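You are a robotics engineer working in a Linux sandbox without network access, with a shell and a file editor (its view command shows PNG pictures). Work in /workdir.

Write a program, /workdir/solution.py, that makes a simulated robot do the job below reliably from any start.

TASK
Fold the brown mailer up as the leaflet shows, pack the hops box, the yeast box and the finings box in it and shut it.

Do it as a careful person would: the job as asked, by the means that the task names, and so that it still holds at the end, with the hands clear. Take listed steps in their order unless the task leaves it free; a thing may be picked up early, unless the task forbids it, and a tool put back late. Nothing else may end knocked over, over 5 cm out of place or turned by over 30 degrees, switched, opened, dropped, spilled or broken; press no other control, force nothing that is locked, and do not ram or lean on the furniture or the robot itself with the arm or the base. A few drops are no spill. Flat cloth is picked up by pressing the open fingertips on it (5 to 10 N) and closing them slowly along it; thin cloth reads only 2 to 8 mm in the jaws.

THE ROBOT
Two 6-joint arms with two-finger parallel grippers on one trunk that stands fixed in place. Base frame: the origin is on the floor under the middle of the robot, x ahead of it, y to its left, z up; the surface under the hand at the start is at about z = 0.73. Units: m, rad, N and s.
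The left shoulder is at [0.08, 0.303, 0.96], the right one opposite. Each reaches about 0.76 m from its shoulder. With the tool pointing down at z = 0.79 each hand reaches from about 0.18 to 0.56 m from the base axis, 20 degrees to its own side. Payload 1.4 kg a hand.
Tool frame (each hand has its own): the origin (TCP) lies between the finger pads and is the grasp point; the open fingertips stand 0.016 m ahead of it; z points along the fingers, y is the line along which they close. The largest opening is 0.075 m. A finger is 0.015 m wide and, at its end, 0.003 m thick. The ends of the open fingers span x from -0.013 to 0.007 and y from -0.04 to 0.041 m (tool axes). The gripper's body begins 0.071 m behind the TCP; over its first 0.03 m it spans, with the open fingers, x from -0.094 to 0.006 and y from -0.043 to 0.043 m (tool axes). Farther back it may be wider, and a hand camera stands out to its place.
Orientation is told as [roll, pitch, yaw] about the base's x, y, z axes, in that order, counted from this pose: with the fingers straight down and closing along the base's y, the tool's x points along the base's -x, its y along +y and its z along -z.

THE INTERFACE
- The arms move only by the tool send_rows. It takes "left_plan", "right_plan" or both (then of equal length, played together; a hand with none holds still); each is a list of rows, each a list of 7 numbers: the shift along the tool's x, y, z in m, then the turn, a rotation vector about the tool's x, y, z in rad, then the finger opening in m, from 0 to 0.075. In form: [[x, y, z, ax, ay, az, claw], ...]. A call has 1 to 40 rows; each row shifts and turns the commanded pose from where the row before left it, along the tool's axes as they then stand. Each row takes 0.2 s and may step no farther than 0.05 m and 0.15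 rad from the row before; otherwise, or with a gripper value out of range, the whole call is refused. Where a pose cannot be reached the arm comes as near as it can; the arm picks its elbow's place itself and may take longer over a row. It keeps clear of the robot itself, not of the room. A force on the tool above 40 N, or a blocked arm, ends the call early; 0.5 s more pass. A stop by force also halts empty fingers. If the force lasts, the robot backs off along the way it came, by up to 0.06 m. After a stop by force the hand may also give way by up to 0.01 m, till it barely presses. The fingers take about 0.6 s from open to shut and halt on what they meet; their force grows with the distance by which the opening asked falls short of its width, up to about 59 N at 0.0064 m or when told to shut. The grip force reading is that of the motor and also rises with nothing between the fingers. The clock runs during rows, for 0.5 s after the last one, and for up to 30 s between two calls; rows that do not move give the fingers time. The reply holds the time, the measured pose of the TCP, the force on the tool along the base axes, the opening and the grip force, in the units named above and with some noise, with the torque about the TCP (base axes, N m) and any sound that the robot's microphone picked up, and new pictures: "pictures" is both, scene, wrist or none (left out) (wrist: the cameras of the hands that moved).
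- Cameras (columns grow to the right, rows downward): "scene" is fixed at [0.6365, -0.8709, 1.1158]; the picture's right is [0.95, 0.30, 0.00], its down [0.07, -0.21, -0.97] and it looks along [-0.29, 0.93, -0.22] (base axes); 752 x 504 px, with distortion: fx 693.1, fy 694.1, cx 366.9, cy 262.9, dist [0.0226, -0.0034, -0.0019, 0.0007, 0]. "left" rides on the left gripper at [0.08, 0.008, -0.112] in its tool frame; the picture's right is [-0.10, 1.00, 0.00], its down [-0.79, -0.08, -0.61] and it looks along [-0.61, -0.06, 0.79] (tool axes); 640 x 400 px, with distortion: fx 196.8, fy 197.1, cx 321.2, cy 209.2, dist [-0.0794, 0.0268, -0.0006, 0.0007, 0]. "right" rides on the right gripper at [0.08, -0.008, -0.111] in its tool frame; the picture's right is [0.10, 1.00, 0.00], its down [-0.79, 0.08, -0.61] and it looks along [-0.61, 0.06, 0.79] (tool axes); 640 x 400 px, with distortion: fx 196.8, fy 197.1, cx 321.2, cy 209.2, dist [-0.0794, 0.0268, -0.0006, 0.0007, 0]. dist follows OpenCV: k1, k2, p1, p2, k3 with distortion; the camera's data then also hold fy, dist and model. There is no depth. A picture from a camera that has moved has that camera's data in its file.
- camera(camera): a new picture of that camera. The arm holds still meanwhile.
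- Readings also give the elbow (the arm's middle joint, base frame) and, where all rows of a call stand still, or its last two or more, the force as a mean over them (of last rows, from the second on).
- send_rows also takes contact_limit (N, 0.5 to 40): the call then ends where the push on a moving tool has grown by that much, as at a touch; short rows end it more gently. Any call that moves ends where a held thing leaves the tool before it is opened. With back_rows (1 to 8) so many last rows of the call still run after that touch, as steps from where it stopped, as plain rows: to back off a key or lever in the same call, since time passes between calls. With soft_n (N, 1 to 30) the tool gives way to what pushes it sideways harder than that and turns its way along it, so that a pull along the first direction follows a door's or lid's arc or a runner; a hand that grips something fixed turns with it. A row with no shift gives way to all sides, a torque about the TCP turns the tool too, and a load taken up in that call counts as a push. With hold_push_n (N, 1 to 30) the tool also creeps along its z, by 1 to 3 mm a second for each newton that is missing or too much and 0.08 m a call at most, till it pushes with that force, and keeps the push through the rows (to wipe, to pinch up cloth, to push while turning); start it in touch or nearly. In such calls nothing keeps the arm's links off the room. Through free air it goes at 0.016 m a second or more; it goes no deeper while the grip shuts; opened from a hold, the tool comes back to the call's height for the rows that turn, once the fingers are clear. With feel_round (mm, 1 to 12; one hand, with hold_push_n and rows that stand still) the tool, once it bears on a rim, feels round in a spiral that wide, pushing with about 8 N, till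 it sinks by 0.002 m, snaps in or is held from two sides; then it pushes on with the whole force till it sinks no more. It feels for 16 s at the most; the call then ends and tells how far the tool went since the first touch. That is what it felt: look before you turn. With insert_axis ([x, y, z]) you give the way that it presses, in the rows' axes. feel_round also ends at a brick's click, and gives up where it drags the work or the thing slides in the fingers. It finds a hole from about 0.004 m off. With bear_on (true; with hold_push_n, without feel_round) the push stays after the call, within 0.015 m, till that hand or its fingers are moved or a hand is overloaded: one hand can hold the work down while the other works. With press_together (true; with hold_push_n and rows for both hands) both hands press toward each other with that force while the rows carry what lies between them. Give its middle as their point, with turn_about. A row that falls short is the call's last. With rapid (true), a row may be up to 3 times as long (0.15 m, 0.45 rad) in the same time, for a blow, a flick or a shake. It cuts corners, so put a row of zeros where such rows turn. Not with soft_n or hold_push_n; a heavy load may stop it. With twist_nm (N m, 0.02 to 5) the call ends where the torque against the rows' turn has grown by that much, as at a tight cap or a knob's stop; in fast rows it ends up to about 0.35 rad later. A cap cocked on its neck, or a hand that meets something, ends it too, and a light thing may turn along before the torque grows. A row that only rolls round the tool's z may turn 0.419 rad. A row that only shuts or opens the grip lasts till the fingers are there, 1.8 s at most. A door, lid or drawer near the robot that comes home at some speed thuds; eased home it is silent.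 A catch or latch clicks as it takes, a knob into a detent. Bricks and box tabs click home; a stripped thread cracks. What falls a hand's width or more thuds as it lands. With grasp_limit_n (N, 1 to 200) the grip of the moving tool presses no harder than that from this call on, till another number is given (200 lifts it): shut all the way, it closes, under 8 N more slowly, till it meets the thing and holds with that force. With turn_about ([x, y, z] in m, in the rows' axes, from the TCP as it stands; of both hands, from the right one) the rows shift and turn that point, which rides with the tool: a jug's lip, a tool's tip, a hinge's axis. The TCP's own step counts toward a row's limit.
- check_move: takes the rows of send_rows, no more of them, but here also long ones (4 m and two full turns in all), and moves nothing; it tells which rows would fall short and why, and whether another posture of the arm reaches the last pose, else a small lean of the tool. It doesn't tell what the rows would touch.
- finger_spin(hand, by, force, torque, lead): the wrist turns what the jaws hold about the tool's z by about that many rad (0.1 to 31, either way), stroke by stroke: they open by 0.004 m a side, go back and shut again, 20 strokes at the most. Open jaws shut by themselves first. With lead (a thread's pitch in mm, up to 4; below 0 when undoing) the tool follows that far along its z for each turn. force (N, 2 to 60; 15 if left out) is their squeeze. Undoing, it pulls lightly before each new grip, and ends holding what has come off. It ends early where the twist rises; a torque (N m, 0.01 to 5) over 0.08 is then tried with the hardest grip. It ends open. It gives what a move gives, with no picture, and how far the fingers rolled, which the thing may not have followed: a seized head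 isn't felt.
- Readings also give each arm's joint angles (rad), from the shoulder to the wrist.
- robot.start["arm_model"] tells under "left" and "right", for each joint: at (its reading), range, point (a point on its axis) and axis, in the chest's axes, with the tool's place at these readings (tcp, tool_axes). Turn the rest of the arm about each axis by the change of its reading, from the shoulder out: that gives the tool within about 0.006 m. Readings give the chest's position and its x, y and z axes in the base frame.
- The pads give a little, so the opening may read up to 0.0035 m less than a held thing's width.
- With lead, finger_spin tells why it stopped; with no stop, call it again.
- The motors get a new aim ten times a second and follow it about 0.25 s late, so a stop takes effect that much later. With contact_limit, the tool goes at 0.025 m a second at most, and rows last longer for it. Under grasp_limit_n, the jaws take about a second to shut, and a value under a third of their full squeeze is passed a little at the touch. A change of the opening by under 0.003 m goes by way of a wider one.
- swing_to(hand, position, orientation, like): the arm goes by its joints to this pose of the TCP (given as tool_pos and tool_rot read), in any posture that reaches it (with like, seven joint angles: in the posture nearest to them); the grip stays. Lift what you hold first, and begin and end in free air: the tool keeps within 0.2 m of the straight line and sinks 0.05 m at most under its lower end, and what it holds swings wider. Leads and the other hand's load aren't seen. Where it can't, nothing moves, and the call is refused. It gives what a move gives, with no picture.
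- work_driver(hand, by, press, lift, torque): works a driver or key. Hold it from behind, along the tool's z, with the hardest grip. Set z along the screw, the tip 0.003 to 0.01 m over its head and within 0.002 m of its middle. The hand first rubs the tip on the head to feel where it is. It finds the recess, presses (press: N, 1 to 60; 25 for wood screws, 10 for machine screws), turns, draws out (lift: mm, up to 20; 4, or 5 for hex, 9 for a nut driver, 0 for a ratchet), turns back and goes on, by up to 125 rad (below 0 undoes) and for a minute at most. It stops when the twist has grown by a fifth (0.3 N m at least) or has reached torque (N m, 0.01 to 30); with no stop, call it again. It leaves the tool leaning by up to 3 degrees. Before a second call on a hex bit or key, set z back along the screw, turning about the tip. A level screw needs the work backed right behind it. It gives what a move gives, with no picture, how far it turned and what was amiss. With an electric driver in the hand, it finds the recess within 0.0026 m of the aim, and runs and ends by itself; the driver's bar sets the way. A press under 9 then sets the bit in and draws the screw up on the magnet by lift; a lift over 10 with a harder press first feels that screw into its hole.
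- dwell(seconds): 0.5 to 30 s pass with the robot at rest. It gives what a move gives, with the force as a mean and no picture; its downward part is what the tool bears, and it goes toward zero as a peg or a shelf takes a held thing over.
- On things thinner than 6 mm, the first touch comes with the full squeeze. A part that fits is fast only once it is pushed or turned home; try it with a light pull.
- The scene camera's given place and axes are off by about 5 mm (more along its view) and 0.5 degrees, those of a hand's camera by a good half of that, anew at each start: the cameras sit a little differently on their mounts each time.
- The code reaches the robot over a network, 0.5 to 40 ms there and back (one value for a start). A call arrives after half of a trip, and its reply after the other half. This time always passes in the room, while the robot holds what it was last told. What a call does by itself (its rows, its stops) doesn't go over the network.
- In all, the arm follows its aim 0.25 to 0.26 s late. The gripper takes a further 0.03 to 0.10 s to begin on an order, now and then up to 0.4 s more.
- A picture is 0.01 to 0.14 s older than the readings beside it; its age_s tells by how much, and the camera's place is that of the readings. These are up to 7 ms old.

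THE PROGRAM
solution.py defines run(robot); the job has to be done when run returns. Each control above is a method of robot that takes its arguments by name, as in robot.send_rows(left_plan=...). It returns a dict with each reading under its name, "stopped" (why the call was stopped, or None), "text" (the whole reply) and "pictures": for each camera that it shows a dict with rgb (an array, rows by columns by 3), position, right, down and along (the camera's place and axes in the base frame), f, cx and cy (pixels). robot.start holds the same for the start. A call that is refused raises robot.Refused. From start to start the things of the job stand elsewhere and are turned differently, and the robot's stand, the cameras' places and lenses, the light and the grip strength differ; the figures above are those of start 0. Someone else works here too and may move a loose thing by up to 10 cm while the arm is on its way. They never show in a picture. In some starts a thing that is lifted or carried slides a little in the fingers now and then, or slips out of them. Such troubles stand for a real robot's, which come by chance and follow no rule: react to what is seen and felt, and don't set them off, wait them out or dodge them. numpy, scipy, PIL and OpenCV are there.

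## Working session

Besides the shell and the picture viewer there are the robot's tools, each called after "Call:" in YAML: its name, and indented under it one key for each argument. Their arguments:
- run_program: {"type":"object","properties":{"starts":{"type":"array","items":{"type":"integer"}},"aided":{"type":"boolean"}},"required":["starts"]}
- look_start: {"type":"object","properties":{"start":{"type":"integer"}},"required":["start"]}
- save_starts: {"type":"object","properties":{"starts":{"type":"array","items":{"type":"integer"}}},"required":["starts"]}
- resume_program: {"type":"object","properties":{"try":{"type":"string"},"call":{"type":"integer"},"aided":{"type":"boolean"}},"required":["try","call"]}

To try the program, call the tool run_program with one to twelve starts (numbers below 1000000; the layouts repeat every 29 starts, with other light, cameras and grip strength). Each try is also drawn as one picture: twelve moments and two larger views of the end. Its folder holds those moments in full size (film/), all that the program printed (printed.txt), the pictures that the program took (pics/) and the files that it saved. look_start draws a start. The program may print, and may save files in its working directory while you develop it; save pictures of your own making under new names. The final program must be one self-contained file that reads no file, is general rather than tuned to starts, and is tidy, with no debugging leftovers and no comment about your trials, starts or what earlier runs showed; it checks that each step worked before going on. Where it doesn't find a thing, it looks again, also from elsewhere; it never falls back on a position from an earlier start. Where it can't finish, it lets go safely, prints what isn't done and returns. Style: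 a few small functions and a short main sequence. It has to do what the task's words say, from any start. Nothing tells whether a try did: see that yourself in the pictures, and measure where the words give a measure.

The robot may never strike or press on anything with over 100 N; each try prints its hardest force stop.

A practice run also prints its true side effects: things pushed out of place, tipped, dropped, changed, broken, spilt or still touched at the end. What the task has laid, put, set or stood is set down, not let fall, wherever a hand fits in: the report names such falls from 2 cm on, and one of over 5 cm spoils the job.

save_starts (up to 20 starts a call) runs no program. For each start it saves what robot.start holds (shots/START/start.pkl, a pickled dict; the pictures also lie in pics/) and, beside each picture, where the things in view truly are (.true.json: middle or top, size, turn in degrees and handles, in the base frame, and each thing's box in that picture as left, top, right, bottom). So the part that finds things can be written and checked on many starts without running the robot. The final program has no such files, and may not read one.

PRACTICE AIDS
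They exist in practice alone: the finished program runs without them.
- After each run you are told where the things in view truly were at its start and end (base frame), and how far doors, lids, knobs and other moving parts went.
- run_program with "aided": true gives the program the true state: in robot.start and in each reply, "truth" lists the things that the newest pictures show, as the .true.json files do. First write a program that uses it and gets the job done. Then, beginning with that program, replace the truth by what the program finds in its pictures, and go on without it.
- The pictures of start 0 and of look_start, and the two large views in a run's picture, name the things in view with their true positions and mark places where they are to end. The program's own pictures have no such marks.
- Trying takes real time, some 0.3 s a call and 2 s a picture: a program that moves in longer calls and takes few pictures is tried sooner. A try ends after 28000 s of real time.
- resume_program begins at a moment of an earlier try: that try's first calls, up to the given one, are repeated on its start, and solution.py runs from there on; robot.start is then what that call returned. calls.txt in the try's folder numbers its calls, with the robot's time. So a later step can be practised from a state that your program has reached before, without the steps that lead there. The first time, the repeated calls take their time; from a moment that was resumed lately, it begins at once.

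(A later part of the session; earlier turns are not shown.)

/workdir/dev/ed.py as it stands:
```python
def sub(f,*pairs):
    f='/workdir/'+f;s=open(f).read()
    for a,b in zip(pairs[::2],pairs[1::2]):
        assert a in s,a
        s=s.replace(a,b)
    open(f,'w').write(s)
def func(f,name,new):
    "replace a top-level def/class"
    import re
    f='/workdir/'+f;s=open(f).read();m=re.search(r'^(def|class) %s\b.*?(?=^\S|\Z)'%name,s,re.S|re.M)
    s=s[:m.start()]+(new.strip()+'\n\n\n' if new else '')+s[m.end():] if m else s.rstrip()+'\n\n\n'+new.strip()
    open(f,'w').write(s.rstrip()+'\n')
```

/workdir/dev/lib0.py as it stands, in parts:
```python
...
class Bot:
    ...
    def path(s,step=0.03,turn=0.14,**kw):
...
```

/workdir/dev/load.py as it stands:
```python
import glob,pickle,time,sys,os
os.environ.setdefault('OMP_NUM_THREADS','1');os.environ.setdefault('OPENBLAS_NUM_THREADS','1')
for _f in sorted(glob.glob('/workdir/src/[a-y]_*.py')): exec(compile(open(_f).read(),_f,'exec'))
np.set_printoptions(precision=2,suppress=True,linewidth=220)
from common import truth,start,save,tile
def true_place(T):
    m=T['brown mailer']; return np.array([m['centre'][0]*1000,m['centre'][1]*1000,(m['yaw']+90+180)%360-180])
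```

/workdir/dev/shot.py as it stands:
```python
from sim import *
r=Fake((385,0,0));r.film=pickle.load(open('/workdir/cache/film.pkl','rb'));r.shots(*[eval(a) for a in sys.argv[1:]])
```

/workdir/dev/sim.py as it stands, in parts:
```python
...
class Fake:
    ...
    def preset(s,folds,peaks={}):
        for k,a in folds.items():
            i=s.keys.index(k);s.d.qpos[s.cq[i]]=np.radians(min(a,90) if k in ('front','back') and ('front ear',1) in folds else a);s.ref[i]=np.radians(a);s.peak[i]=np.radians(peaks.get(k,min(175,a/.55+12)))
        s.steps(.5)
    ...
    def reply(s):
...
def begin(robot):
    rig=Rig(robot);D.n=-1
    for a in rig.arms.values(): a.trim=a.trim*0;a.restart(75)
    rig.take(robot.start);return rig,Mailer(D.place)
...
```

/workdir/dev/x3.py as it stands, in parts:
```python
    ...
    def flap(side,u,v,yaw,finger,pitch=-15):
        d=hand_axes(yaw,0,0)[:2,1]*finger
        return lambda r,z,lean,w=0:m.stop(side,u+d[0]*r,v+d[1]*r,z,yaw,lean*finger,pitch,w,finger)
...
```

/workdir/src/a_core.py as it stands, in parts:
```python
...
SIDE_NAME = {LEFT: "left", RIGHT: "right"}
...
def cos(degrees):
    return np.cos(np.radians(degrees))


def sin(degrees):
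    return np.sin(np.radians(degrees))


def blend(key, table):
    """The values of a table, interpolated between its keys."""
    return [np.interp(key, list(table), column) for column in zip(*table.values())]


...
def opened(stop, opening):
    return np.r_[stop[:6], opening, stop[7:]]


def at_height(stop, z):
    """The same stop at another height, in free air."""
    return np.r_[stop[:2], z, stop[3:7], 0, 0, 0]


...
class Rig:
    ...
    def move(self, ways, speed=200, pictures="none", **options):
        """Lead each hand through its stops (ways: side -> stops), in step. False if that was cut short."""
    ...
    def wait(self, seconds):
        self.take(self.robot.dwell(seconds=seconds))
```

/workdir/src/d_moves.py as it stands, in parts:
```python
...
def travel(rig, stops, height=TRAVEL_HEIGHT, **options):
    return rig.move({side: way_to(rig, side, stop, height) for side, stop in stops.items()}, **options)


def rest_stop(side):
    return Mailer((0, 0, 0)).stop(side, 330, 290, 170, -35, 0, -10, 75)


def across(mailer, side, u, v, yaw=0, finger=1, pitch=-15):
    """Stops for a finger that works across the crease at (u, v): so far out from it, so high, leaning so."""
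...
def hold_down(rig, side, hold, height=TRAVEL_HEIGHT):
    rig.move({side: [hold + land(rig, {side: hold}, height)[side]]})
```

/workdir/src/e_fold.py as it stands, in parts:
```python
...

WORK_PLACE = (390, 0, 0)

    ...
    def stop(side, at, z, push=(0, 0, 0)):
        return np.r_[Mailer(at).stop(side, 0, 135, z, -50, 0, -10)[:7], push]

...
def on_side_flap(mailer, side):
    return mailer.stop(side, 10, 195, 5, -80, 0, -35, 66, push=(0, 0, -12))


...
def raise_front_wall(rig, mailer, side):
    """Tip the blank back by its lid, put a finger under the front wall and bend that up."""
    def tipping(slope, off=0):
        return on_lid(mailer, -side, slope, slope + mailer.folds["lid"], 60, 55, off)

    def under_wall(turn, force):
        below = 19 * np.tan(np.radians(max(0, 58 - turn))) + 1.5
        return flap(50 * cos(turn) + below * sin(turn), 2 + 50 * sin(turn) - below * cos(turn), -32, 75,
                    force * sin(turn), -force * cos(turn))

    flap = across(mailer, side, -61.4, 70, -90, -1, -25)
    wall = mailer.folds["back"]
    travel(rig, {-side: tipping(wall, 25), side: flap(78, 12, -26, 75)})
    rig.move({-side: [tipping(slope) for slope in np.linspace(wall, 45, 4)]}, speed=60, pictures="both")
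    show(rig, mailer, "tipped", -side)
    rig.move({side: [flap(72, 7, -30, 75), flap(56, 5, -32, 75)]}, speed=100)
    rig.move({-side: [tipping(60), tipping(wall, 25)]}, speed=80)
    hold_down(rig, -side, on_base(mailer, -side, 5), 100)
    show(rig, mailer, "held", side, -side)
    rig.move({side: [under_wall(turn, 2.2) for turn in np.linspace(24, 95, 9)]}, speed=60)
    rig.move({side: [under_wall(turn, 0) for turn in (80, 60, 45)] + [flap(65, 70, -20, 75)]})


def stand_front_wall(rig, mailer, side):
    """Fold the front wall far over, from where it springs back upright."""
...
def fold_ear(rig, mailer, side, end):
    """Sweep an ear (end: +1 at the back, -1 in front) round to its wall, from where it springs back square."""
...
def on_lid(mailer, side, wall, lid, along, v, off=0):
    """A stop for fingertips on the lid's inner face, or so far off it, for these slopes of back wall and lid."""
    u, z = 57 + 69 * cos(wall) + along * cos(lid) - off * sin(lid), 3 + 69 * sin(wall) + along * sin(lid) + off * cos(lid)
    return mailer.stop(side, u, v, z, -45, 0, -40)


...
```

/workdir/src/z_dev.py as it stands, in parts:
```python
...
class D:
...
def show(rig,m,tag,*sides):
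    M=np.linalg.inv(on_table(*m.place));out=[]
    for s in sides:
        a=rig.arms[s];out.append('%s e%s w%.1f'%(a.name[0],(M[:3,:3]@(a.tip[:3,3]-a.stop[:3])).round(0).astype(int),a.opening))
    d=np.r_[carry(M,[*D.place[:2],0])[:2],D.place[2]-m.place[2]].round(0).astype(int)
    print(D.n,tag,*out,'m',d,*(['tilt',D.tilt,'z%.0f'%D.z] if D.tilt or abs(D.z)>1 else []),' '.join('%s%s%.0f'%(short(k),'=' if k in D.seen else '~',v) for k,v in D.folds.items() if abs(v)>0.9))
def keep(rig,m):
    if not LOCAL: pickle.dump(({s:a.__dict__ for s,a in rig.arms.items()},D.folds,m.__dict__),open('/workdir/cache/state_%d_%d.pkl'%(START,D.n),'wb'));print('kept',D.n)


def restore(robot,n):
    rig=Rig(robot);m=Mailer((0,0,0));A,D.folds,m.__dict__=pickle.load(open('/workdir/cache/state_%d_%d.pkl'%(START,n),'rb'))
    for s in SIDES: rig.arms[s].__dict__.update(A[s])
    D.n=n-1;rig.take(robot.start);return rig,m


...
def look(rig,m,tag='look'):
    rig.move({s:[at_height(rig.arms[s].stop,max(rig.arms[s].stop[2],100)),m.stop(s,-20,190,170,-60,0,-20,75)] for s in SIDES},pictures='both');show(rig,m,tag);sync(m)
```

View /workdir/v/a.png

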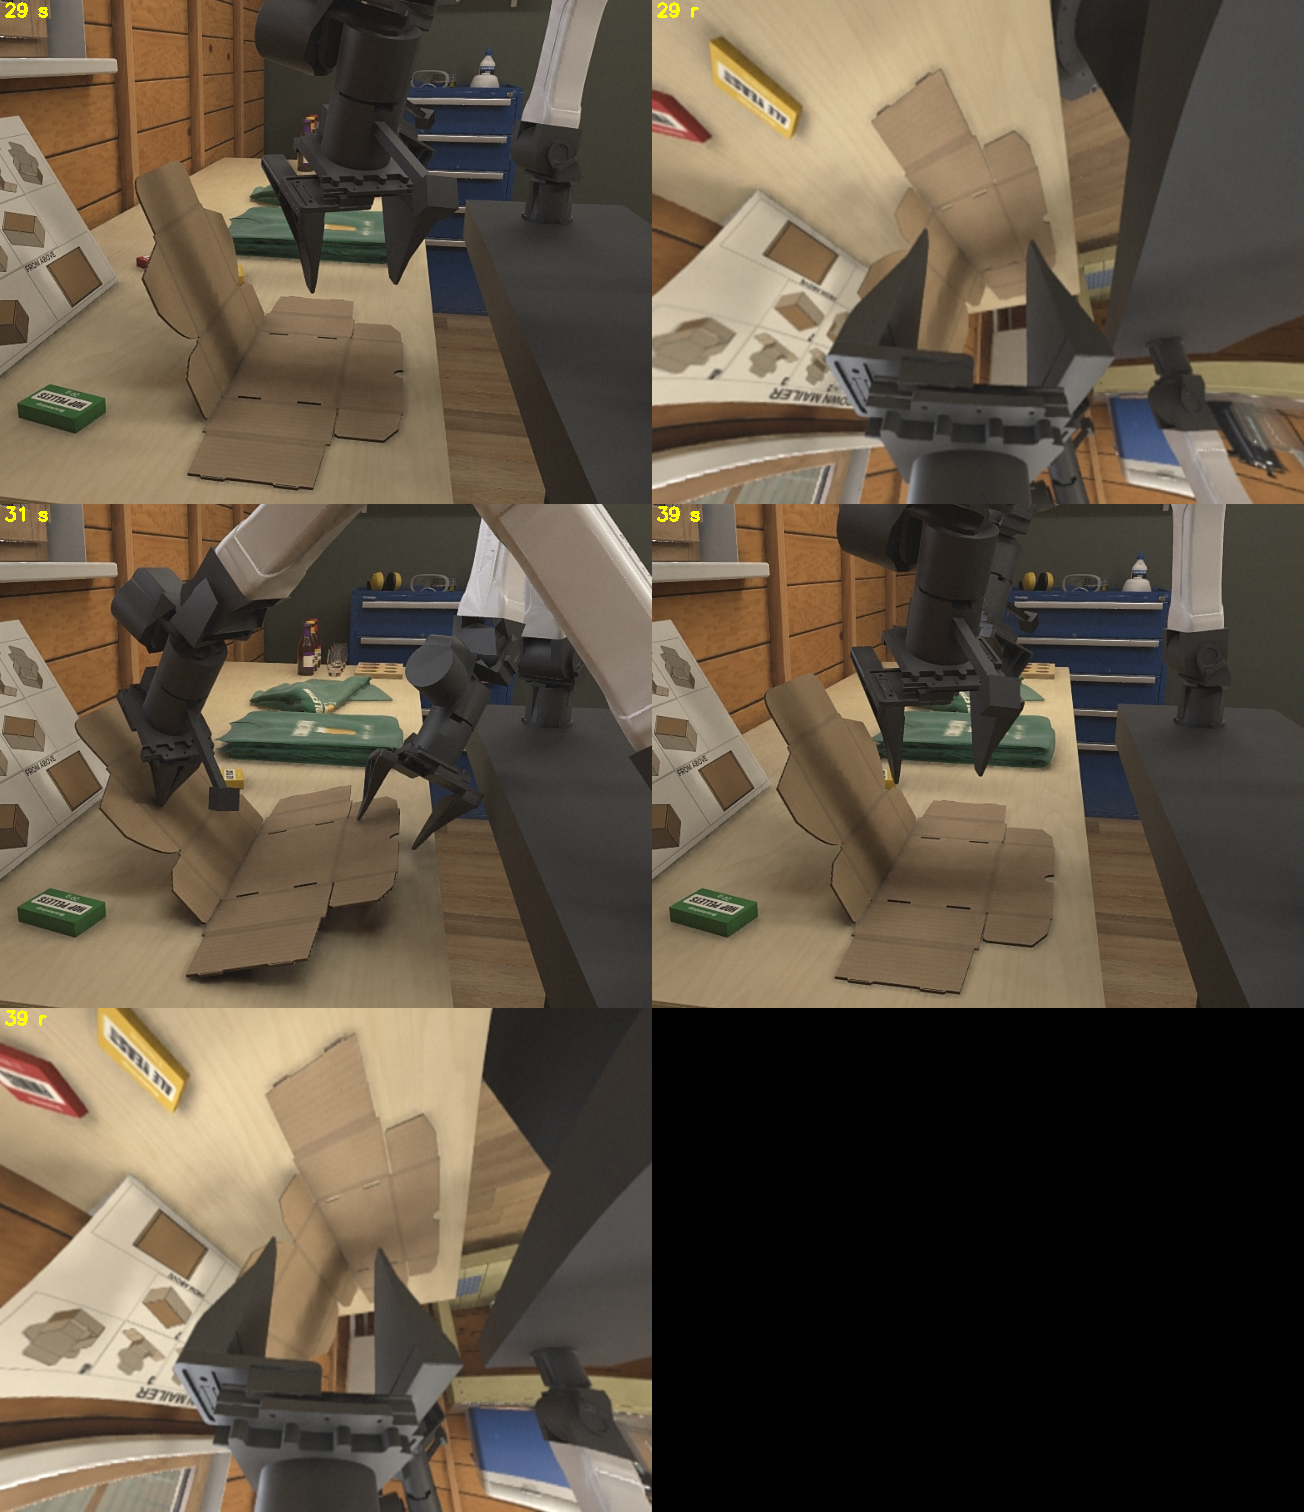

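```bash
cd /workdir && python - <<'E'
import sys;sys.path.insert(0,'dev')
from ed import *
sub('src/e_fold.py',"flap(78, 12, -26, 75)","flap(79, 18, -26, 75)","[flap(72, 7, -30, 75), flap(56, 5, -32, 75)]","[flap(70, 16, -30, 75), flap(54, 14, -32, 75)]","np.linspace(24, 95, 9)","np.linspace(32, 95, 9)")
E
cat > dev/x12.py <<'E'
def trial(robot):
    rig,m=restore(robot,29);D.m=m;s=1
    raise_front_wall(rig,m,-s);look(rig,m);keep(rig,m)
    if m.folds['front']<20: return
    stand_front_wall(rig,m,-s);look(rig,m);keep(rig,m)
    for s in SIDES:
        hold_down(rig, -s, on_side_flap(m, -s), 90)
        for e in (1,-1): fold_ear(rig,m,s,e)
        look(rig,m);keep(rig,m)
E
./mk x12
```

```text
(no output)
```

Call:
resume_program:
  try: "runs/036_start6"
  call: 29
  aided: true

```text
start 6: the program ran to its end; ended at 97 s after 10 calls; force stops 0; side effects: none; picture: runs/037_start6/film.png
truly, at the start (base frame, m): brown mailer middle [0.391, -0.047, 0.731], turned -92.0 degrees; hops box middle [0.602, 0.195, 0.738], turned -26.0 degrees; brown mailer inside top [0.395, -0.047, 0.733], turned -92.0 degrees; yeast box middle [0.543, -0.317, 0.738], turned -75.0 degrees; finings box middle [0.689, -0.358, 0.738], turned -34.0 degrees; brown mailer right inner wall middle [0.383, -0.255, 0.731], turned to 0.0 degrees (shut 90.0, open 0.0); brown mailer right wall top middle [0.385, -0.218, 0.731], turned to 0.0 degrees (shut 90.0, open 0.0); brown mailer right front ear middle [0.292, -0.166, 0.731], turned to -0.0 degrees (shut 90.0, open 0.0); brown mailer right outer wall middle [0.386, -0.18, 0.731], turned to 0.0 degrees (shut 90.0, open 0.0); brown mailer left front ear middle [0.301, 0.079, 0.731], turned to -0.0 degrees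 (shut 90.0, open 0.0); brown mailer right back ear middle [0.481, -0.173, 0.731], turned to 0.0 degrees (shut 90.0, open 0.0); brown mailer front wall middle [0.295, -0.043, 0.731], turned to 0.0 degrees (shut 90.0, open 0.0); brown mailer left outer wall middle [0.396, 0.086, 0.731], turned to 0.0 degrees (shut 90.0, open 0.0); brown mailer left wall top middle [0.398, 0.124, 0.731], turned to 0.0 degrees (shut 90.0, open 0.0); brown mailer left inner wall middle [0.399, 0.161, 0.731], turned to 0.0 degrees (shut 90.0, open 0.0); brown mailer back wall middle [0.487, -0.051, 0.731], turned to -0.0 degrees (shut 90.0, open 0.0)
truly, at the end (base frame, m): brown mailer middle [0.401, -0.002, 0.731], turned -87.0 degrees; hops box middle [0.603, 0.162, 0.738], turned -15.0 degrees; brown mailer inside top [0.405, -0.002, 0.733], turned -87.0 degrees; yeast box middle [0.543, -0.317, 0.738], turned -75.0 degrees; finings box middle [0.689, -0.358, 0.738], turned -34.0 degrees; brown mailer left lid wing middle [0.514, 0.116, 0.848], turned to -2.2 degrees (shut 90.0, open 0.0); brown mailer left inner wall middle [0.391, 0.206, 0.734], turned to 0.9 degrees (shut 90.0, open 0.0); brown mailer left wall top middle [0.393, 0.169, 0.732], turned to 1.1 degrees (shut 90.0, open 0.0); brown mailer right inner wall middle [0.411, -0.21, 0.733], turned to 0.2 degrees (shut 90.0, open 0.0); brown mailer right wall top middle [0.409, -0.173, 0.732], turned to -0.1 degrees (shut 90.0, open 0.0); brown mailer right lid wing middle [0.524, -0.109, 0.848], turned to -0.0 degrees (shut 90.0, open 0.0); brown mailer left outer wall middle [0.395, 0.131, 0.732], turned to 0.5 degrees (shut 90.0, open 0.0); brown mailer right outer wall middle [0.407, -0.135, 0.732], turned to 0.5 degrees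 (shut 90.0, open 0.0); brown mailer left back ear middle [0.472, 0.124, 0.761], turned to -1.1 degrees (shut 90.0, open 0.0); brown mailer right front ear middle [0.312, -0.129, 0.732], turned to 0.7 degrees (shut 90.0, open 0.0); brown mailer right back ear middle [0.483, -0.121, 0.761], turned to -1.2 degrees (shut 90.0, open 0.0)
truly, parts that move: brown mailer right inner wall turns from 90 (shut) to 0 (open) degrees: 0 at the start, 0 to 0.6 on the way, 0.2 at the end; brown mailer right wall top turns from 90 (shut) to 0 (open) degrees: 0 at the start, -0.6 to 0.3 on the way, -0.1 at the end; brown mailer right front ear turns from 90 (shut) to 0 (open) degrees: -0 at the start, -0 to 0.8 on the way, 0.7 at the end; brown mailer right outer wall turns from 90 (shut) to 0 (open) degrees: 0 at the start, -0.1 to 0.9 on the way, 0.5 at the end; brown mailer left front ear turns from 90 (shut) to 0 (open) degrees: -0 at the start, -0 to 0.8 on the way, 0.8 at the end; brown mailer right back ear turns from 90 (shut) to 0 (open) degrees: 0 at the start, -5.8 to 0.1 on the way, -1.2 at the end; brown mailer front wall turns from 90 (shut) to 0 (open) degrees: 0 at the start, 0 to 5 on the way, 0.7 at the end; brown mailer left outer wall turns from 90 (shut) to 0 (open) degrees: 0 at the start, 0 to 2.1 on the way, 0.5 at the end
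31 tipped l e[-2  1 -1] w0.0 m [4 0 0] tilt 17 z19 BA=65 lbe=-1 lw=-2 rbe~-1
36 held r e[-1 -2 -1] w74.7 l e[-3  0 -1] w66.2 m [13 -3  3] BA=64 lbe=-1 lt=1 lw=-2 rbe~-1
39 look m [13 -3  3] BA~64 lbe=-1 lt=1 lw=-2 rbe=-1
kept 39
```

```bash
cd /workdir && ls runs/037_start6/film runs/037_start6; tail -12 runs/037_start6/calls.txt | cut -c1-150
```

```text
runs/037_start6:
calls.txt
film
film.png
log.pkl
pics
printed.txt
solution.py

runs/037_start6/film:
00_0s.png
01_5s.png
02_17s.png
03_24s.png
04_38s.png
05_47s.png
06_64s.png
07_70s.png
08_82s.png
09_88s.png
10_97s.png
11_97s.png
28 74.2 s send_rows
29 76.0 s send_rows
30 79.2 s send_rows
31 82.1 s send_rows
32 83.1 s send_rows
33 85.2 s send_rows
34 88.1 s send_rows
35 89.5 s send_rows
36 90.3 s send_rows
37 92.8 s send_rows
38 94.5 s send_rows
39 97.5 s send_rows
```

View /workdir/runs/037_start6/film.png

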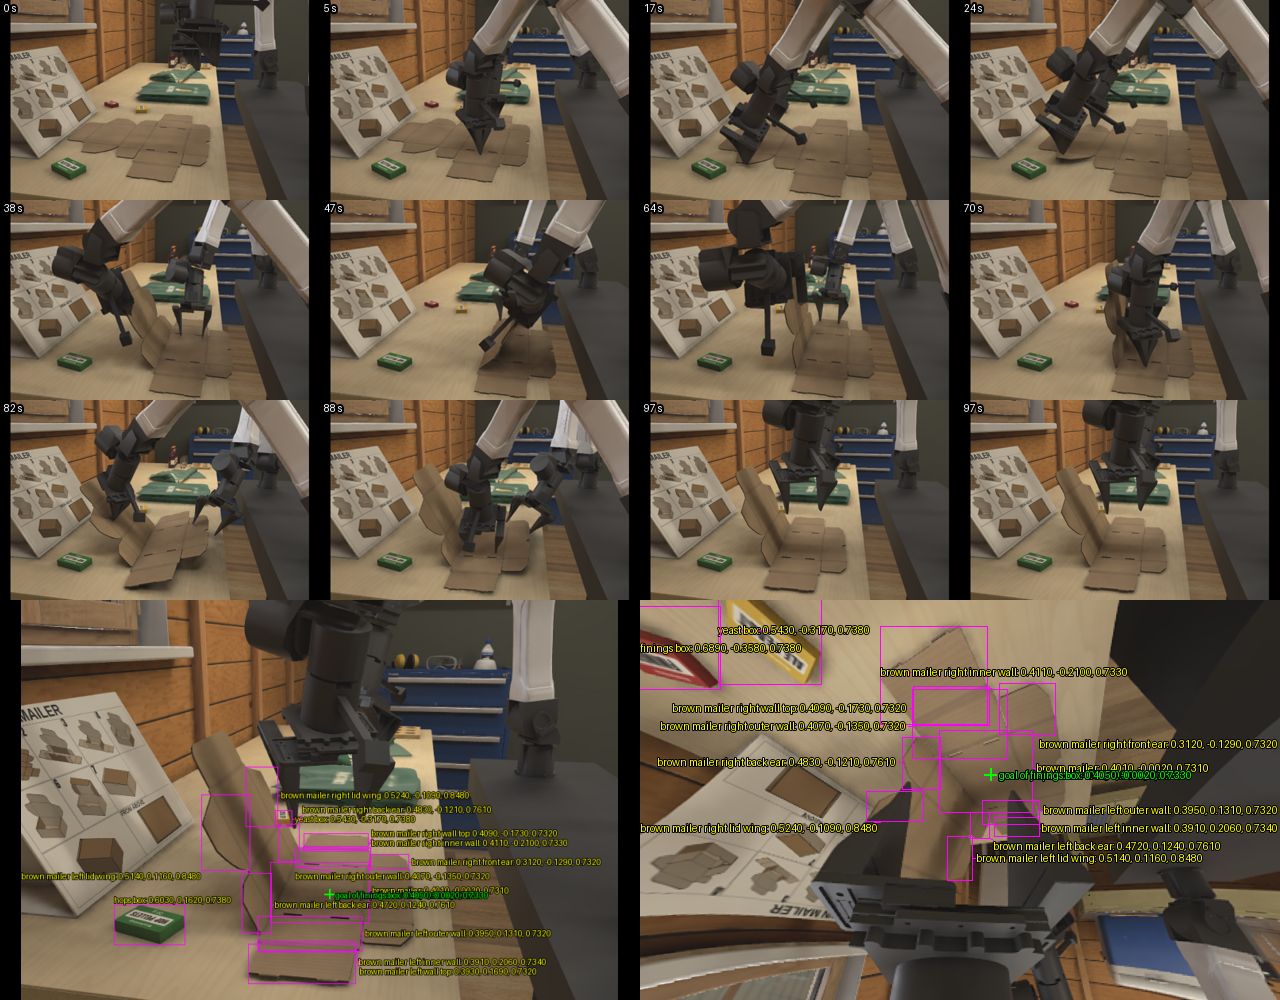

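```bash
cd /workdir && python - <<'E'
import sys;sys.path.insert(0,'dev')
from ed import *
func('src/e_fold.py','raise_front_wall','''
def raise_front_wall(rig, mailer, side):
    """Tip the blank back by its lid, take the front wall between open jaws and bend it up with them."""
    def tipping(slope, off=0):
        return on_lid(mailer, -side, slope, slope + mailer.folds["lid"], 60, 55, off)

    def on_base_inside(z, lean, opening, force=0):
        return mailer.stop(side, -28, 50, z, -90, lean, -25, opening, 1, (0, 0, -force))

    flap = across(mailer, side, -61.4, 50, -90, -1, -25)
    wall = mailer.folds["back"]
    travel(rig, {-side: tipping(wall, 25), side: flap(79, 18, -26, 75)})
    rig.move({-side: [tipping(slope) for slope in np.linspace(wall, 45, 4)]}, speed=60, pictures="both")
    show(rig, mailer, "tipped", -side)
    rig.move({side: [flap(68, 17, -30, 75), flap(42, 16, -30, 75)]}, speed=100)
    rig.move({-side: [tipping(60), tipping(wall, 25), at_height(on_side_flap(mailer, -side), 110)]}, speed=100, pictures="both")
    show(rig, mailer, "hooked", side)
    rig.move({side: [on_base_inside(z, lean, 75) for z, lean in ((28, 12), (16, 3), (5, -5))]}, speed=40, pictures="both")
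    show(rig, mailer, "pressed", side)
    rig.move({side: [on_base_inside(4.5, -5, opening, 4) for opening in np.linspace(75, 42, 8)]}, pictures="both")
    show(rig, mailer, "closed", side)
''')
func('src/e_fold.py','stand_front_wall','''
def stand_front_wall(rig, mailer, side, force=7):
    """Fold the front wall far over, from where it springs back upright."""
    def behind(turn, force=0):
        return flap(58 * cos(turn) + 3 * sin(turn), 1.5 + 58 * sin(turn) - 3 * cos(turn), -5, 50,
                    force * sin(turn + 20), -force * cos(turn + 20))

    flap = across(mailer, side, -61.4, 50, -90, -1, -25)
    hold_down(rig, -side, on_side_flap(mailer, -side), 30)
    rig.move({side: [behind(turn, 2 * (turn > 80)) for turn in np.linspace(70, 130, 6)] + [behind(140, force)]}, speed=60)
    rig.wait(10)
    rig.move({side: [behind(140, force)]}, pictures="both")
    show(rig, mailer, "over %s" % rig.reply[SIDE_NAME[side] + "_ft_force"], side)
    rig.move({side: [behind(turn) for turn in (135, 115, 95, 75)]}, speed=60)
''')
E
cat > dev/x13.py <<'E'
def trial(robot):
    robot.preset({'back':74},{'back':135,'lid':15})
    rig,m=begin(robot);D.m=m;s=1;look(rig,m)
    raise_front_wall(rig,m,-s)
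    stand_front_wall(rig,m,-s);look(rig,m)
E
cd dev && python sim.py x13 390 0 0 && python shot.py "[5,6,7,8,9,13]" "((-90,15),)" 1 3
```

```text
1 look m [0 0 0] BA=74
3 tipped l e[-1  0 -1] w-0.0 m [2 0 0] tilt 12 z14 BA=58
5 hooked r e[-1  0  0] w75.0 m [4 0 0] tilt 14 z16 BA=59
6 pressed r e[0 1 1] w75.2 m [19  1  1] FR=33 BA=63 LI=-1
7 closed r e[-21   0  13] w46.6 m [25  1  1] FR=39 BA=67
13 over [0. 0. 0.] r e[-5 -4 -5] w50.1 m [37  1  4] FR=88 BA=63 rfe=1
15 look m [37  1  4] FR=47 BA=62
sim 40 s in 6 s
```

View /workdir/v/a.png

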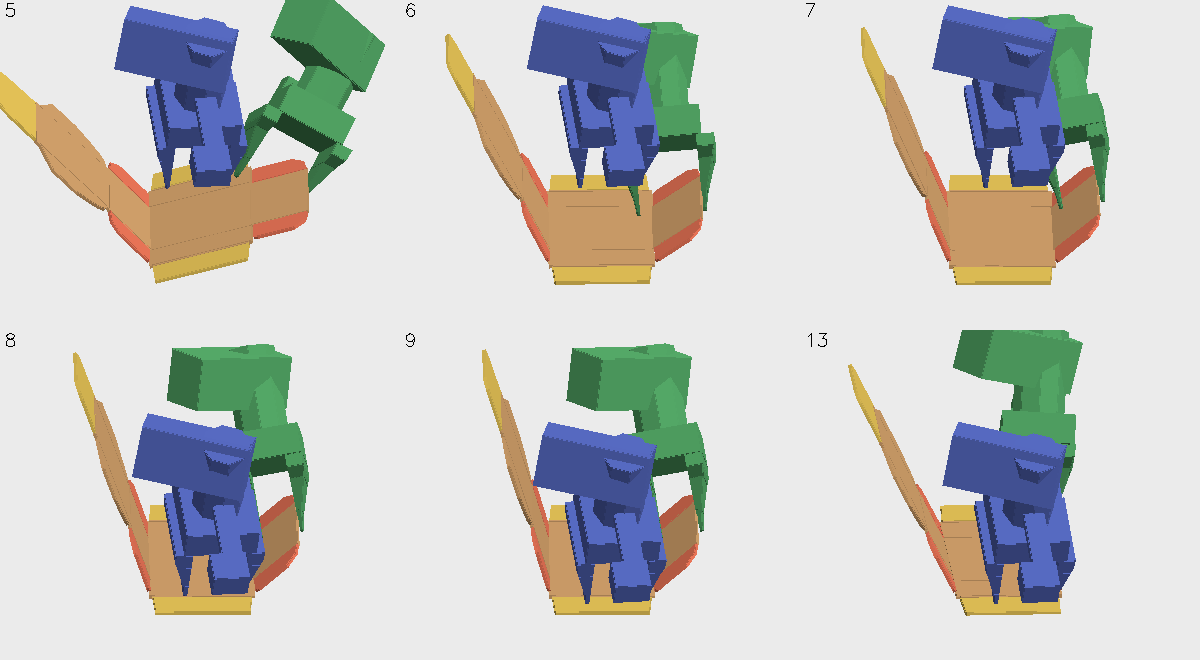

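```bash
cd /workdir && python - <<'E'
import sys;sys.path.insert(0,'dev')
from ed import *
func('src/e_fold.py','raise_front_wall','''
def raise_front_wall(rig, mailer, side):
    """Tip the blank back by its lid, take the front wall between open jaws and bend it up with them."""
    def tipping(slope, off=0):
        return on_lid(mailer, -side, slope, slope + mailer.folds["lid"], 60, 55, off)

    def bending(u, z, lean, opening):
        return mailer.stop(side, u, 55, z, -90, lean, -25, opening, 1)

    flap = across(mailer, side, -61.4, 55, -90, -1, -25)
    wall = mailer.folds["back"]
    travel(rig, {-side: tipping(wall, 25), side: flap(79, 18, -26, 75)})
    rig.move({-side: [tipping(slope) for slope in np.linspace(wall, 45, 4)]}, speed=60, pictures="both")
    show(rig, mailer, "tipped", -side)
    rig.move({side: [flap(68, 17, -30, 75), flap(44, 16, -30, 75)]}, speed=100)
    rig.move({-side: [tipping(60), tipping(wall, 25), at_height(at_back_of_base(mailer, -side), 70)]}, speed=100, pictures="both")
    show(rig, mailer, "hooked", side)
    rig.move({side: [bending(*step) for step in ((-40, 27, 15, 75), (-42, 16, -1, 74), (-42, 5, -16, 72))]}, speed=40, pictures="both")
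    show(rig, mailer, "pressed", side)
''')
func('src/e_fold.py','at_back_of_base','''
def at_back_of_base(mailer, side):
    return mailer.stop(side, 27, 80, 4.5, -90, 0, -32, 44, push=(0, 0, -11))
''')
sub('src/e_fold.py','''    flap = across(mailer, side, -61.4, 50, -90, -1, -25)
    hold_down(rig, -side, on_side_flap(mailer, -side), 30)''','''    flap = across(mailer, side, -61.4, 45, -90, -1, -25)
    hold_down(rig, -side, at_back_of_base(mailer, -side), 30)''','np.linspace(70, 130, 6)','np.linspace(52, 130, 7)')
E
cd dev && python sim.py x13 390 0 0 & cd dev; python sim.py x13 390 0 0 err=3 seed=1 | sed 's/^/   B /'; wait
```

```text
1 look m [0 0 0] BA=74
3 tipped l e[-1  0 -1] w-0.0 m [2 0 0] tilt 12 z14 BA=58
5 hooked r e[-1  0  0] w75.0 m [4 0 0] tilt 14 z15 BA=59
   #6 !arms -1
6 pressed r e[0 0 0] w72.0 m [15  1  0] FR=6 BA=65 LI=-1
   #7 !arms 6
   #8 !arms 2
   #9 !arms 4
   #10 !arms -5
   #12 !arms 2
12 over [0. 0. 0.] r e[ 0 -4 -4] w50.0 m [15  1  0] FR=6 BA=66
   #13 !arms -4
   #14 !arms 9
14 look m [15  1  0] FR=6 BA=66
sim 39 s in 3 s
   B 1 look m [0 0 0] BA=74
   B 3 tipped l e[-1  0 -1] w-0.0 m [2 0 0] tilt 13 z14 BA=58
   B 5 hooked r e[-1  0  0] w75.0 m [2 0 0] tilt 13 z14 BA=58
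   B    #6 !arms -1
   B 6 pressed r e[0 0 0] w72.0 m [11  1  0] FR=4 BA=65 LI=-1
   B    #7 !arms 6
   B    #8 !arms 2
   B    #9 !arms 4
   B    #10 !arms -5
   B    #12 !arms 1
   B 12 over [0. 0. 0.] r e[ 0 -4 -4] w50.0 m [11  0  0] FR=5 BA=65
   B    #13 !arms -4
   B    #14 !arms 9
   B 14 look m [11  0  0] FR=5 BA=65
   B sim 39 s in 4 s
```

```bash
cd /workdir && python - <<'E'
import sys;sys.path.insert(0,'dev')
from ed import *
func('src/e_fold.py','raise_front_wall','''
def raise_front_wall(rig, mailer, side):
    """Tip the blank back by its lid, take the front wall between open jaws and bend it up with them."""
    def tipping(slope, off=0):
        return on_lid(mailer, -side, slope, slope + mailer.folds["lid"], 60, 55, off)

    flap = across(mailer, side, -61.4, 66, -90, -1, -30)
    wall = mailer.folds["back"]
    travel(rig, {-side: tipping(wall, 25), side: flap(79, 18, -26, 75)})
    rig.move({-side: [tipping(slope) for slope in np.linspace(wall, 45, 4)]}, speed=60, pictures="both")
    show(rig, mailer, "tipped", -side)
    rig.move({side: [flap(68, 17, -30, 75), flap(44, 20, -30, 75)]}, speed=100)
    rig.move({-side: [tipping(60), tipping(wall, 25), at_height(at_back_of_base(mailer, -side), 70)]}, speed=100, pictures="both")
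    show(rig, mailer, "hooked", side)
    rig.move({side: [flap(*blend(opening, {0: (20, 30), 48: (43, 21), 75: (44, 20)}), -30, opening)
                     for opening in (66, 57, 48, 40, 32, 24, 16, 8, 0, 0, 0)]}, pictures="both")
    show(rig, mailer, "pinched", side)
    rig.move({side: [flap(29 * cos(turn), 5 + 29 * sin(turn), turn - 90) for turn in (60, 75, 90)]}, speed=40, pictures="both")
    show(rig, mailer, "pressed", side)
''')
sub('src/e_fold.py','27, 80, 4.5, -90, 0, -32, 44','27, 86, 4.5, -90, 0, -35, 44','across(mailer, side, -61.4, 45, -90, -1, -25)','across(mailer, side, -61.4, 66, -90, -1, -30)','np.linspace(52, 130, 7)','np.linspace(88, 130, 5)',
'''    rig.move({side: [behind(turn, 2 * (turn > 80))''','''    rig.move({side: [opened(rig.arms[side].stop, 50)] * 3 + [behind(turn, 2)''')
E
cd dev && python sim.py x13 390 0 0 & cd /workdir/dev; python sim.py x13 390 0 0 err=3 seed=1 | sed 's/^/   B /'; wait
```

```text
1 look m [0 0 0] BA=74
3 tipped l e[-1  0 -1] w-0.0 m [2 0 0] tilt 12 z14 BA=58
5 hooked r e[-1  0  0] w75.0 m [4 0 1] tilt 14 z16 BA=59
6 pinched r e[4 2 3] w2.9 m [ 3 -2  0] FR=58 BA=59 LI=-1
7 pressed r e[6 3 4] w2.9 m [7 0 1] FR=88 BA=66 LI=-1
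   #8 !arms 9
13 over [0. 0. 0.] r e[-6 -2 -3] w50.1 m [15 -5  6] FR=115 BA=59 LI=-2
15 look m [17 -5  7] FR=66 BA=60 LI=-2
sim 40 s in 4 s
   B 1 look m [0 0 0] BA=74
   B 3 tipped l e[-1  0 -1] w-0.0 m [2 0 0] tilt 13 z14 BA=58
   B 5 hooked r e[-1  0  0] w75.0 m [3 0 0] tilt 14 z15 BA=59
   B 6 pinched r e[7 4 6] w2.9 m [5 0 0] FR=58 BA=67 LI=-1
   B 7 pressed r e[12  7  9] w2.9 m [10  3  0] FR=87 BA=65
   B    #8 !arms 9
   B 13 over [0. 0. 0.] r e[-7 -3 -4] w50.1 m [18 -2  5] FR=104 BA=58
   B 15 look m [21 -3  7] FR=59 BA=62 LI=-1
   B sim 40 s in 5 s
```

```bash
cd /workdir
python - <<'E'
import sys;sys.path.insert(0,'dev')
from ed import *
func('src/e_fold.py','raise_front_wall','''
def raise_front_wall(rig, mailer, side):
    """Tip the blank back by its lid, take the front wall between open jaws and bend it up with them."""
    def tipping(slope, off=0):
        return on_lid(mailer, -side, slope, slope + mailer.folds["lid"], 60, 55, off)

    flap = across(mailer, side, -61.4, 60, -90, -1, -35)
    wall = mailer.folds["back"]
    travel(rig, {-side: tipping(wall, 25), side: flap(79, 18, -26, 75)})
    rig.move({-side: [tipping(slope) for slope in np.linspace(wall, 45, 4)]}, speed=60, pictures="both")
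    show(rig, mailer, "tipped", -side)
    rig.move({side: [flap(68, 17, -30, 75), flap(44, 20, -30, 75)]}, speed=100)
    rig.move({-side: [tipping(60), tipping(wall, 25), rest_stop(-side)]}, speed=100, pictures="both")
    show(rig, mailer, "hooked", side)
    rig.move({side: [flap(*blend(opening, {0: (20, 34), 48: (43, 21), 75: (44, 20)}), -30, opening)
                     for opening in (66, 57, 48, 40, 32, 24, 16, 8, 0, 0, 0)]}, pictures="both")
    show(rig, mailer, "pinched", side)
''')
func('src/e_fold.py','stand_front_wall','''
def stand_front_wall(rig, mailer, side, peak=150):
    """Fold the front wall far over in the jaws, from where it springs back upright."""
    def holding(turn, radius=28, opening=0):
        return across(mailer, side, -61.4, 60, -90, -1, -35)(radius * cos(turn) + opening / 2, 1.5 + radius * sin(turn), turn - 90, opening)

    rig.move({side: [holding(75, 42), holding(90, 42)]}, speed=60)
    mailer.place = np.array(WORK_PLACE, float)
    rig.move({side: [holding(90, 42)] + [holding(90, 42, 7)] * 2 + [holding(90, 28, 7)] * 2 + [holding(90)] * 3}, speed=60, pictures="both")
    show(rig, mailer, "down", side)
    rig.move({side: [holding(turn) for turn in np.linspace(100, peak, 6)]})
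    rig.wait(10)
    rig.move({side: [holding(peak)]}, pictures="both")
    show(rig, mailer, "over %s" % rig.reply[SIDE_NAME[side] + "_ft_force"], side)
    rig.move({side: [holding(turn) for turn in np.linspace(140, 90, 5)] + [opened(holding(90), 40)] * 3 + [opened(holding(90, 90), 40)]})
''')
func('src/e_fold.py','at_back_of_base','')
sub('src/e_fold.py','WORK_PLACE = (390, 0, 0)','TIPPING_PLACE = (390, 0, 0)\nWORK_PLACE = (335, 0, 0)')
E
cd dev && python sim.py x13 390 0 0 & cd /workdir/dev; python sim.py x13 390 0 0 err=3 seed=1 | sed 's/^/   B /'; wait
```

```text
1 look m [0 0 0] BA=74
3 tipped l e[-1  0 -1] w-0.0 m [2 0 0] tilt 12 z14 BA=58
5 hooked r e[-1  0  0] w75.0 m [4 0 0] tilt 14 z16 BA=59
6 pinched r e[2 1 1] w2.9 m [ 0 -2  0] tilt 1 z2 FR=58 BA=59 LI=-2
8 down r e[9 4 4] w2.9 m [10 -1  0] FR=88 BA=64
   #9 base:l_frontear 402, base:r_frontear 403, l_frontear:l_outer 31, r_frontear:r_outer 33, Rj5:r_wing 1, !RJ4 3
   #10 base:l_frontear 395, base:r_frontear 392, l_frontear:l_outer 35, Rj5:r_wing 0
   #11 Rj5:r_wing 0, !RJ4 3
11 over [0. 0. 0.] r e[ 5  5 22] w7.8 m [3 1 1] tilt 7 z8 FR=136 BA=21 LI=-2 lfe=-4 lbe=1 lt=1 li=1 lw=1 rfe=-5 rw=-2
   #12 base:l_frontear 398, base:r_frontear 395
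13 look m [-1  3  2] FR=81 BA=37 LI=-2 lfe=-1 lw=1
sim 42 s in 7 s
   B 1 look m [0 0 0] BA=74
   B 3 tipped l e[-1  0 -1] w-0.0 m [2 0 0] tilt 13 z14 BA=58
   B 5 hooked r e[-1  0  0] w75.0 m [3 0 0] tilt 14 z15 BA=59
   B 6 pinched r e[3 1 2] w2.9 m [ 0 -1  0] FR=59 BA=67 LI=-1
   B 8 down r e[11  6  5] w2.9 m [9 0 0] FR=87 BA=62
   B    #9 Rj5:r_wing 1, base:l_frontear 411, base:r_frontear 412, l_frontear:l_outer 32, r_frontear:r_outer 32, !RJ4 5
   B    #10 base:l_frontear 492, base:r_frontear 487, l_frontear:l_outer 39, Rj5:r_wing 0
   B    #11 !RJ4 5
   B 11 over [0. 0. 0.] r e[ 5  7 30] w5.2 m [-5  1  0] tilt 12 z13 FR=137 BA=26 LI=-4 TU=1 lfe=-4 lw=-2 rfe=-5 rw=-2
   B 13 look m [-8  2  2] FR=81 BA=38 LI=-2 lfe=-1 rfe=-1
   B sim 42 s in 7 s
```

```bash
cd /workdir/dev && python shot.py "[8,9]" "((90,10),)" 3 3
```

```text
(no output)
```

View /workdir/v/a.png

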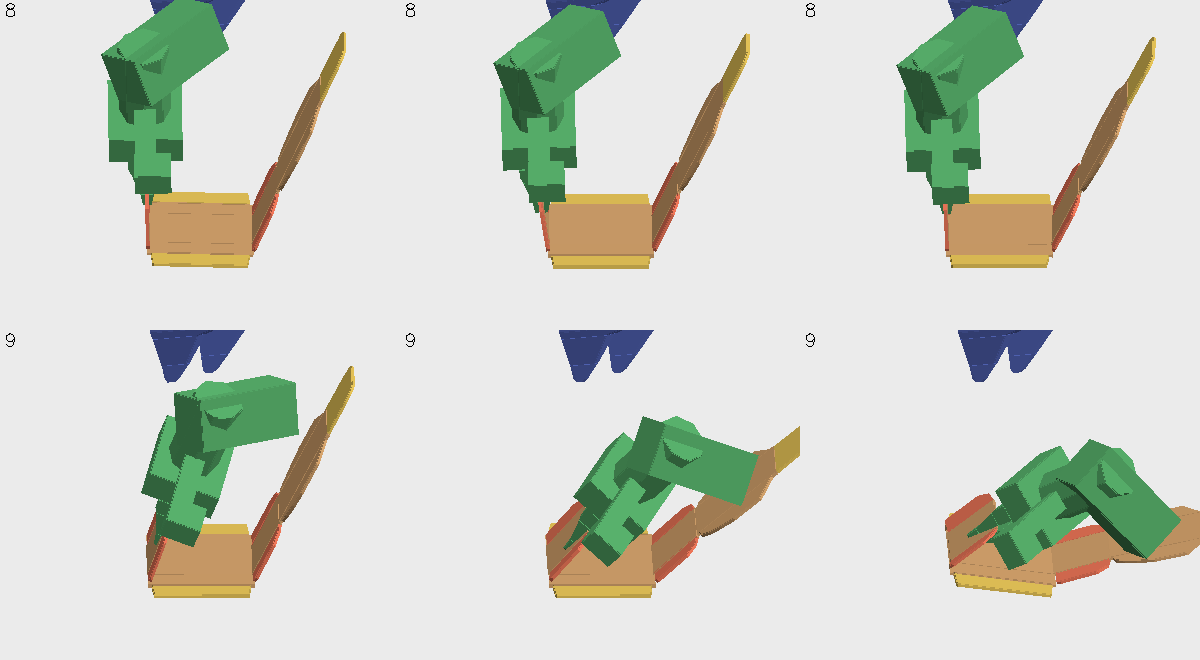

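```bash
cd /workdir && python - <<'E'
import sys;sys.path.insert(0,'dev')
from ed import *
sub('src/e_fold.py','''                     for opening in (66, 57, 48, 40, 32, 24, 16, 8, 0, 0, 0)]}, pictures="both")
    show(rig, mailer, "pinched", side)
''','''                     for opening in (66, 57, 48, 40, 32, 24, 16, 8, 0, 0, 0)]}, pictures="both")
    show(rig, mailer, "pinched", side)
    rig.move({side: [flap(42 * cos(turn), 2 + 42 * sin(turn), turn - 90) for turn in (65, 80, 95, 80, 64)]
              + [flap(24, 36, -26, 20)] * 2 + [flap(52, 85, -26, 20)]}, speed=100)
''','TIPPING_PLACE = (390, 0, 0)\nWORK_PLACE = (335, 0, 0)','WORK_PLACE = (390, 0, 0)','across(mailer, side, -61.4, 60, -90, -1, -35)\n','across(mailer, side, -61.4, 60, -90, -1, -30)\n')
func('src/e_fold.py','stand_front_wall','''
def stand_front_wall(rig, mailer, side, force=7):
    """Fold the front wall far over, from where it springs back upright."""
    def behind(turn, force=0):
        return flap(56 * cos(turn) + 5 * sin(turn), 1.5 + 56 * sin(turn) - 4 * cos(turn), -20, 0,
                    force * sin(turn + 20), -force * cos(turn + 20))

    flap = across(mailer, side, -61.4, 22, -90, -1, -20)
    slope = mailer.folds["front"]
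    hold_down(rig, -side, on_side_flap(mailer, -side), 90)
    travel(rig, {side: flap(69 * cos(slope) + 20, 54 * sin(slope) - 12, -20)}, 90)
    rig.move({side: [behind(turn, 2 * (turn > 80)) for turn in np.linspace(slope - 10, 130, 9)]
              + [behind(140, force)]}, speed=60)
    rig.wait(10)
    rig.move({side: [behind(140, force)]}, pictures="both")
    show(rig, mailer, "over %s" % rig.reply[SIDE_NAME[side] + "_ft_force"], side)
    rig.move({side: [behind(turn) for turn in (135, 115, 95, 75)]}, speed=100)
''')
E
cat > dev/x12.py <<'E'
def trial(robot):
    rig,m=restore(robot,29);D.m=m;s=1
    raise_front_wall(rig,m,-s);look(rig,m);keep(rig,m)
    if m.folds['front']<20: return
    for F in (7,12,17):
        stand_front_wall(rig,m,-s,F);look(rig,m);keep(rig,m)
    for s in SIDES:
        hold_down(rig, -s, on_side_flap(m, -s), 90)
        for e in (1,-1): fold_ear(rig,m,s,e)
        look(rig,m);keep(rig,m)
E
./mk x12; cd dev; python sim.py x13 390 0 0 err=2 seed=2
```

```text
1 look m [0 0 0] BA=74
3 tipped l e[-1  0  0] w-0.0 m [2 0 0] tilt 13 z14 BA=58
5 hooked r e[-1  0  0] w75.0 m [3 0 0] tilt 13 z15 BA=58
6 pinched r e[4 2 3] w2.9 m [ 1 -1  0] FR=59 BA=65 LI=-1
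   #11 !beamR -18
   #12 r_frontear:r_outer 7, base:l_frontear 12, base:r_frontear 12, l_frontear:l_outer 7, !beamR -8
14 over [0. 0. 0.] r e[-1  0 -1] w-0.0 m [ 6 -3  1] FR=131 BA=60 TU=1 lfe=-1 lw=1 rfe=-1 rbe=-2 rt=1 rw=-2
16 look m [ 6 -3  1] FR=77 BA=60 TU=1 lfe=-1 lw=1 rbe=-2 rt=1 ri=1 rw=-2
sim 48 s in 9 s
```

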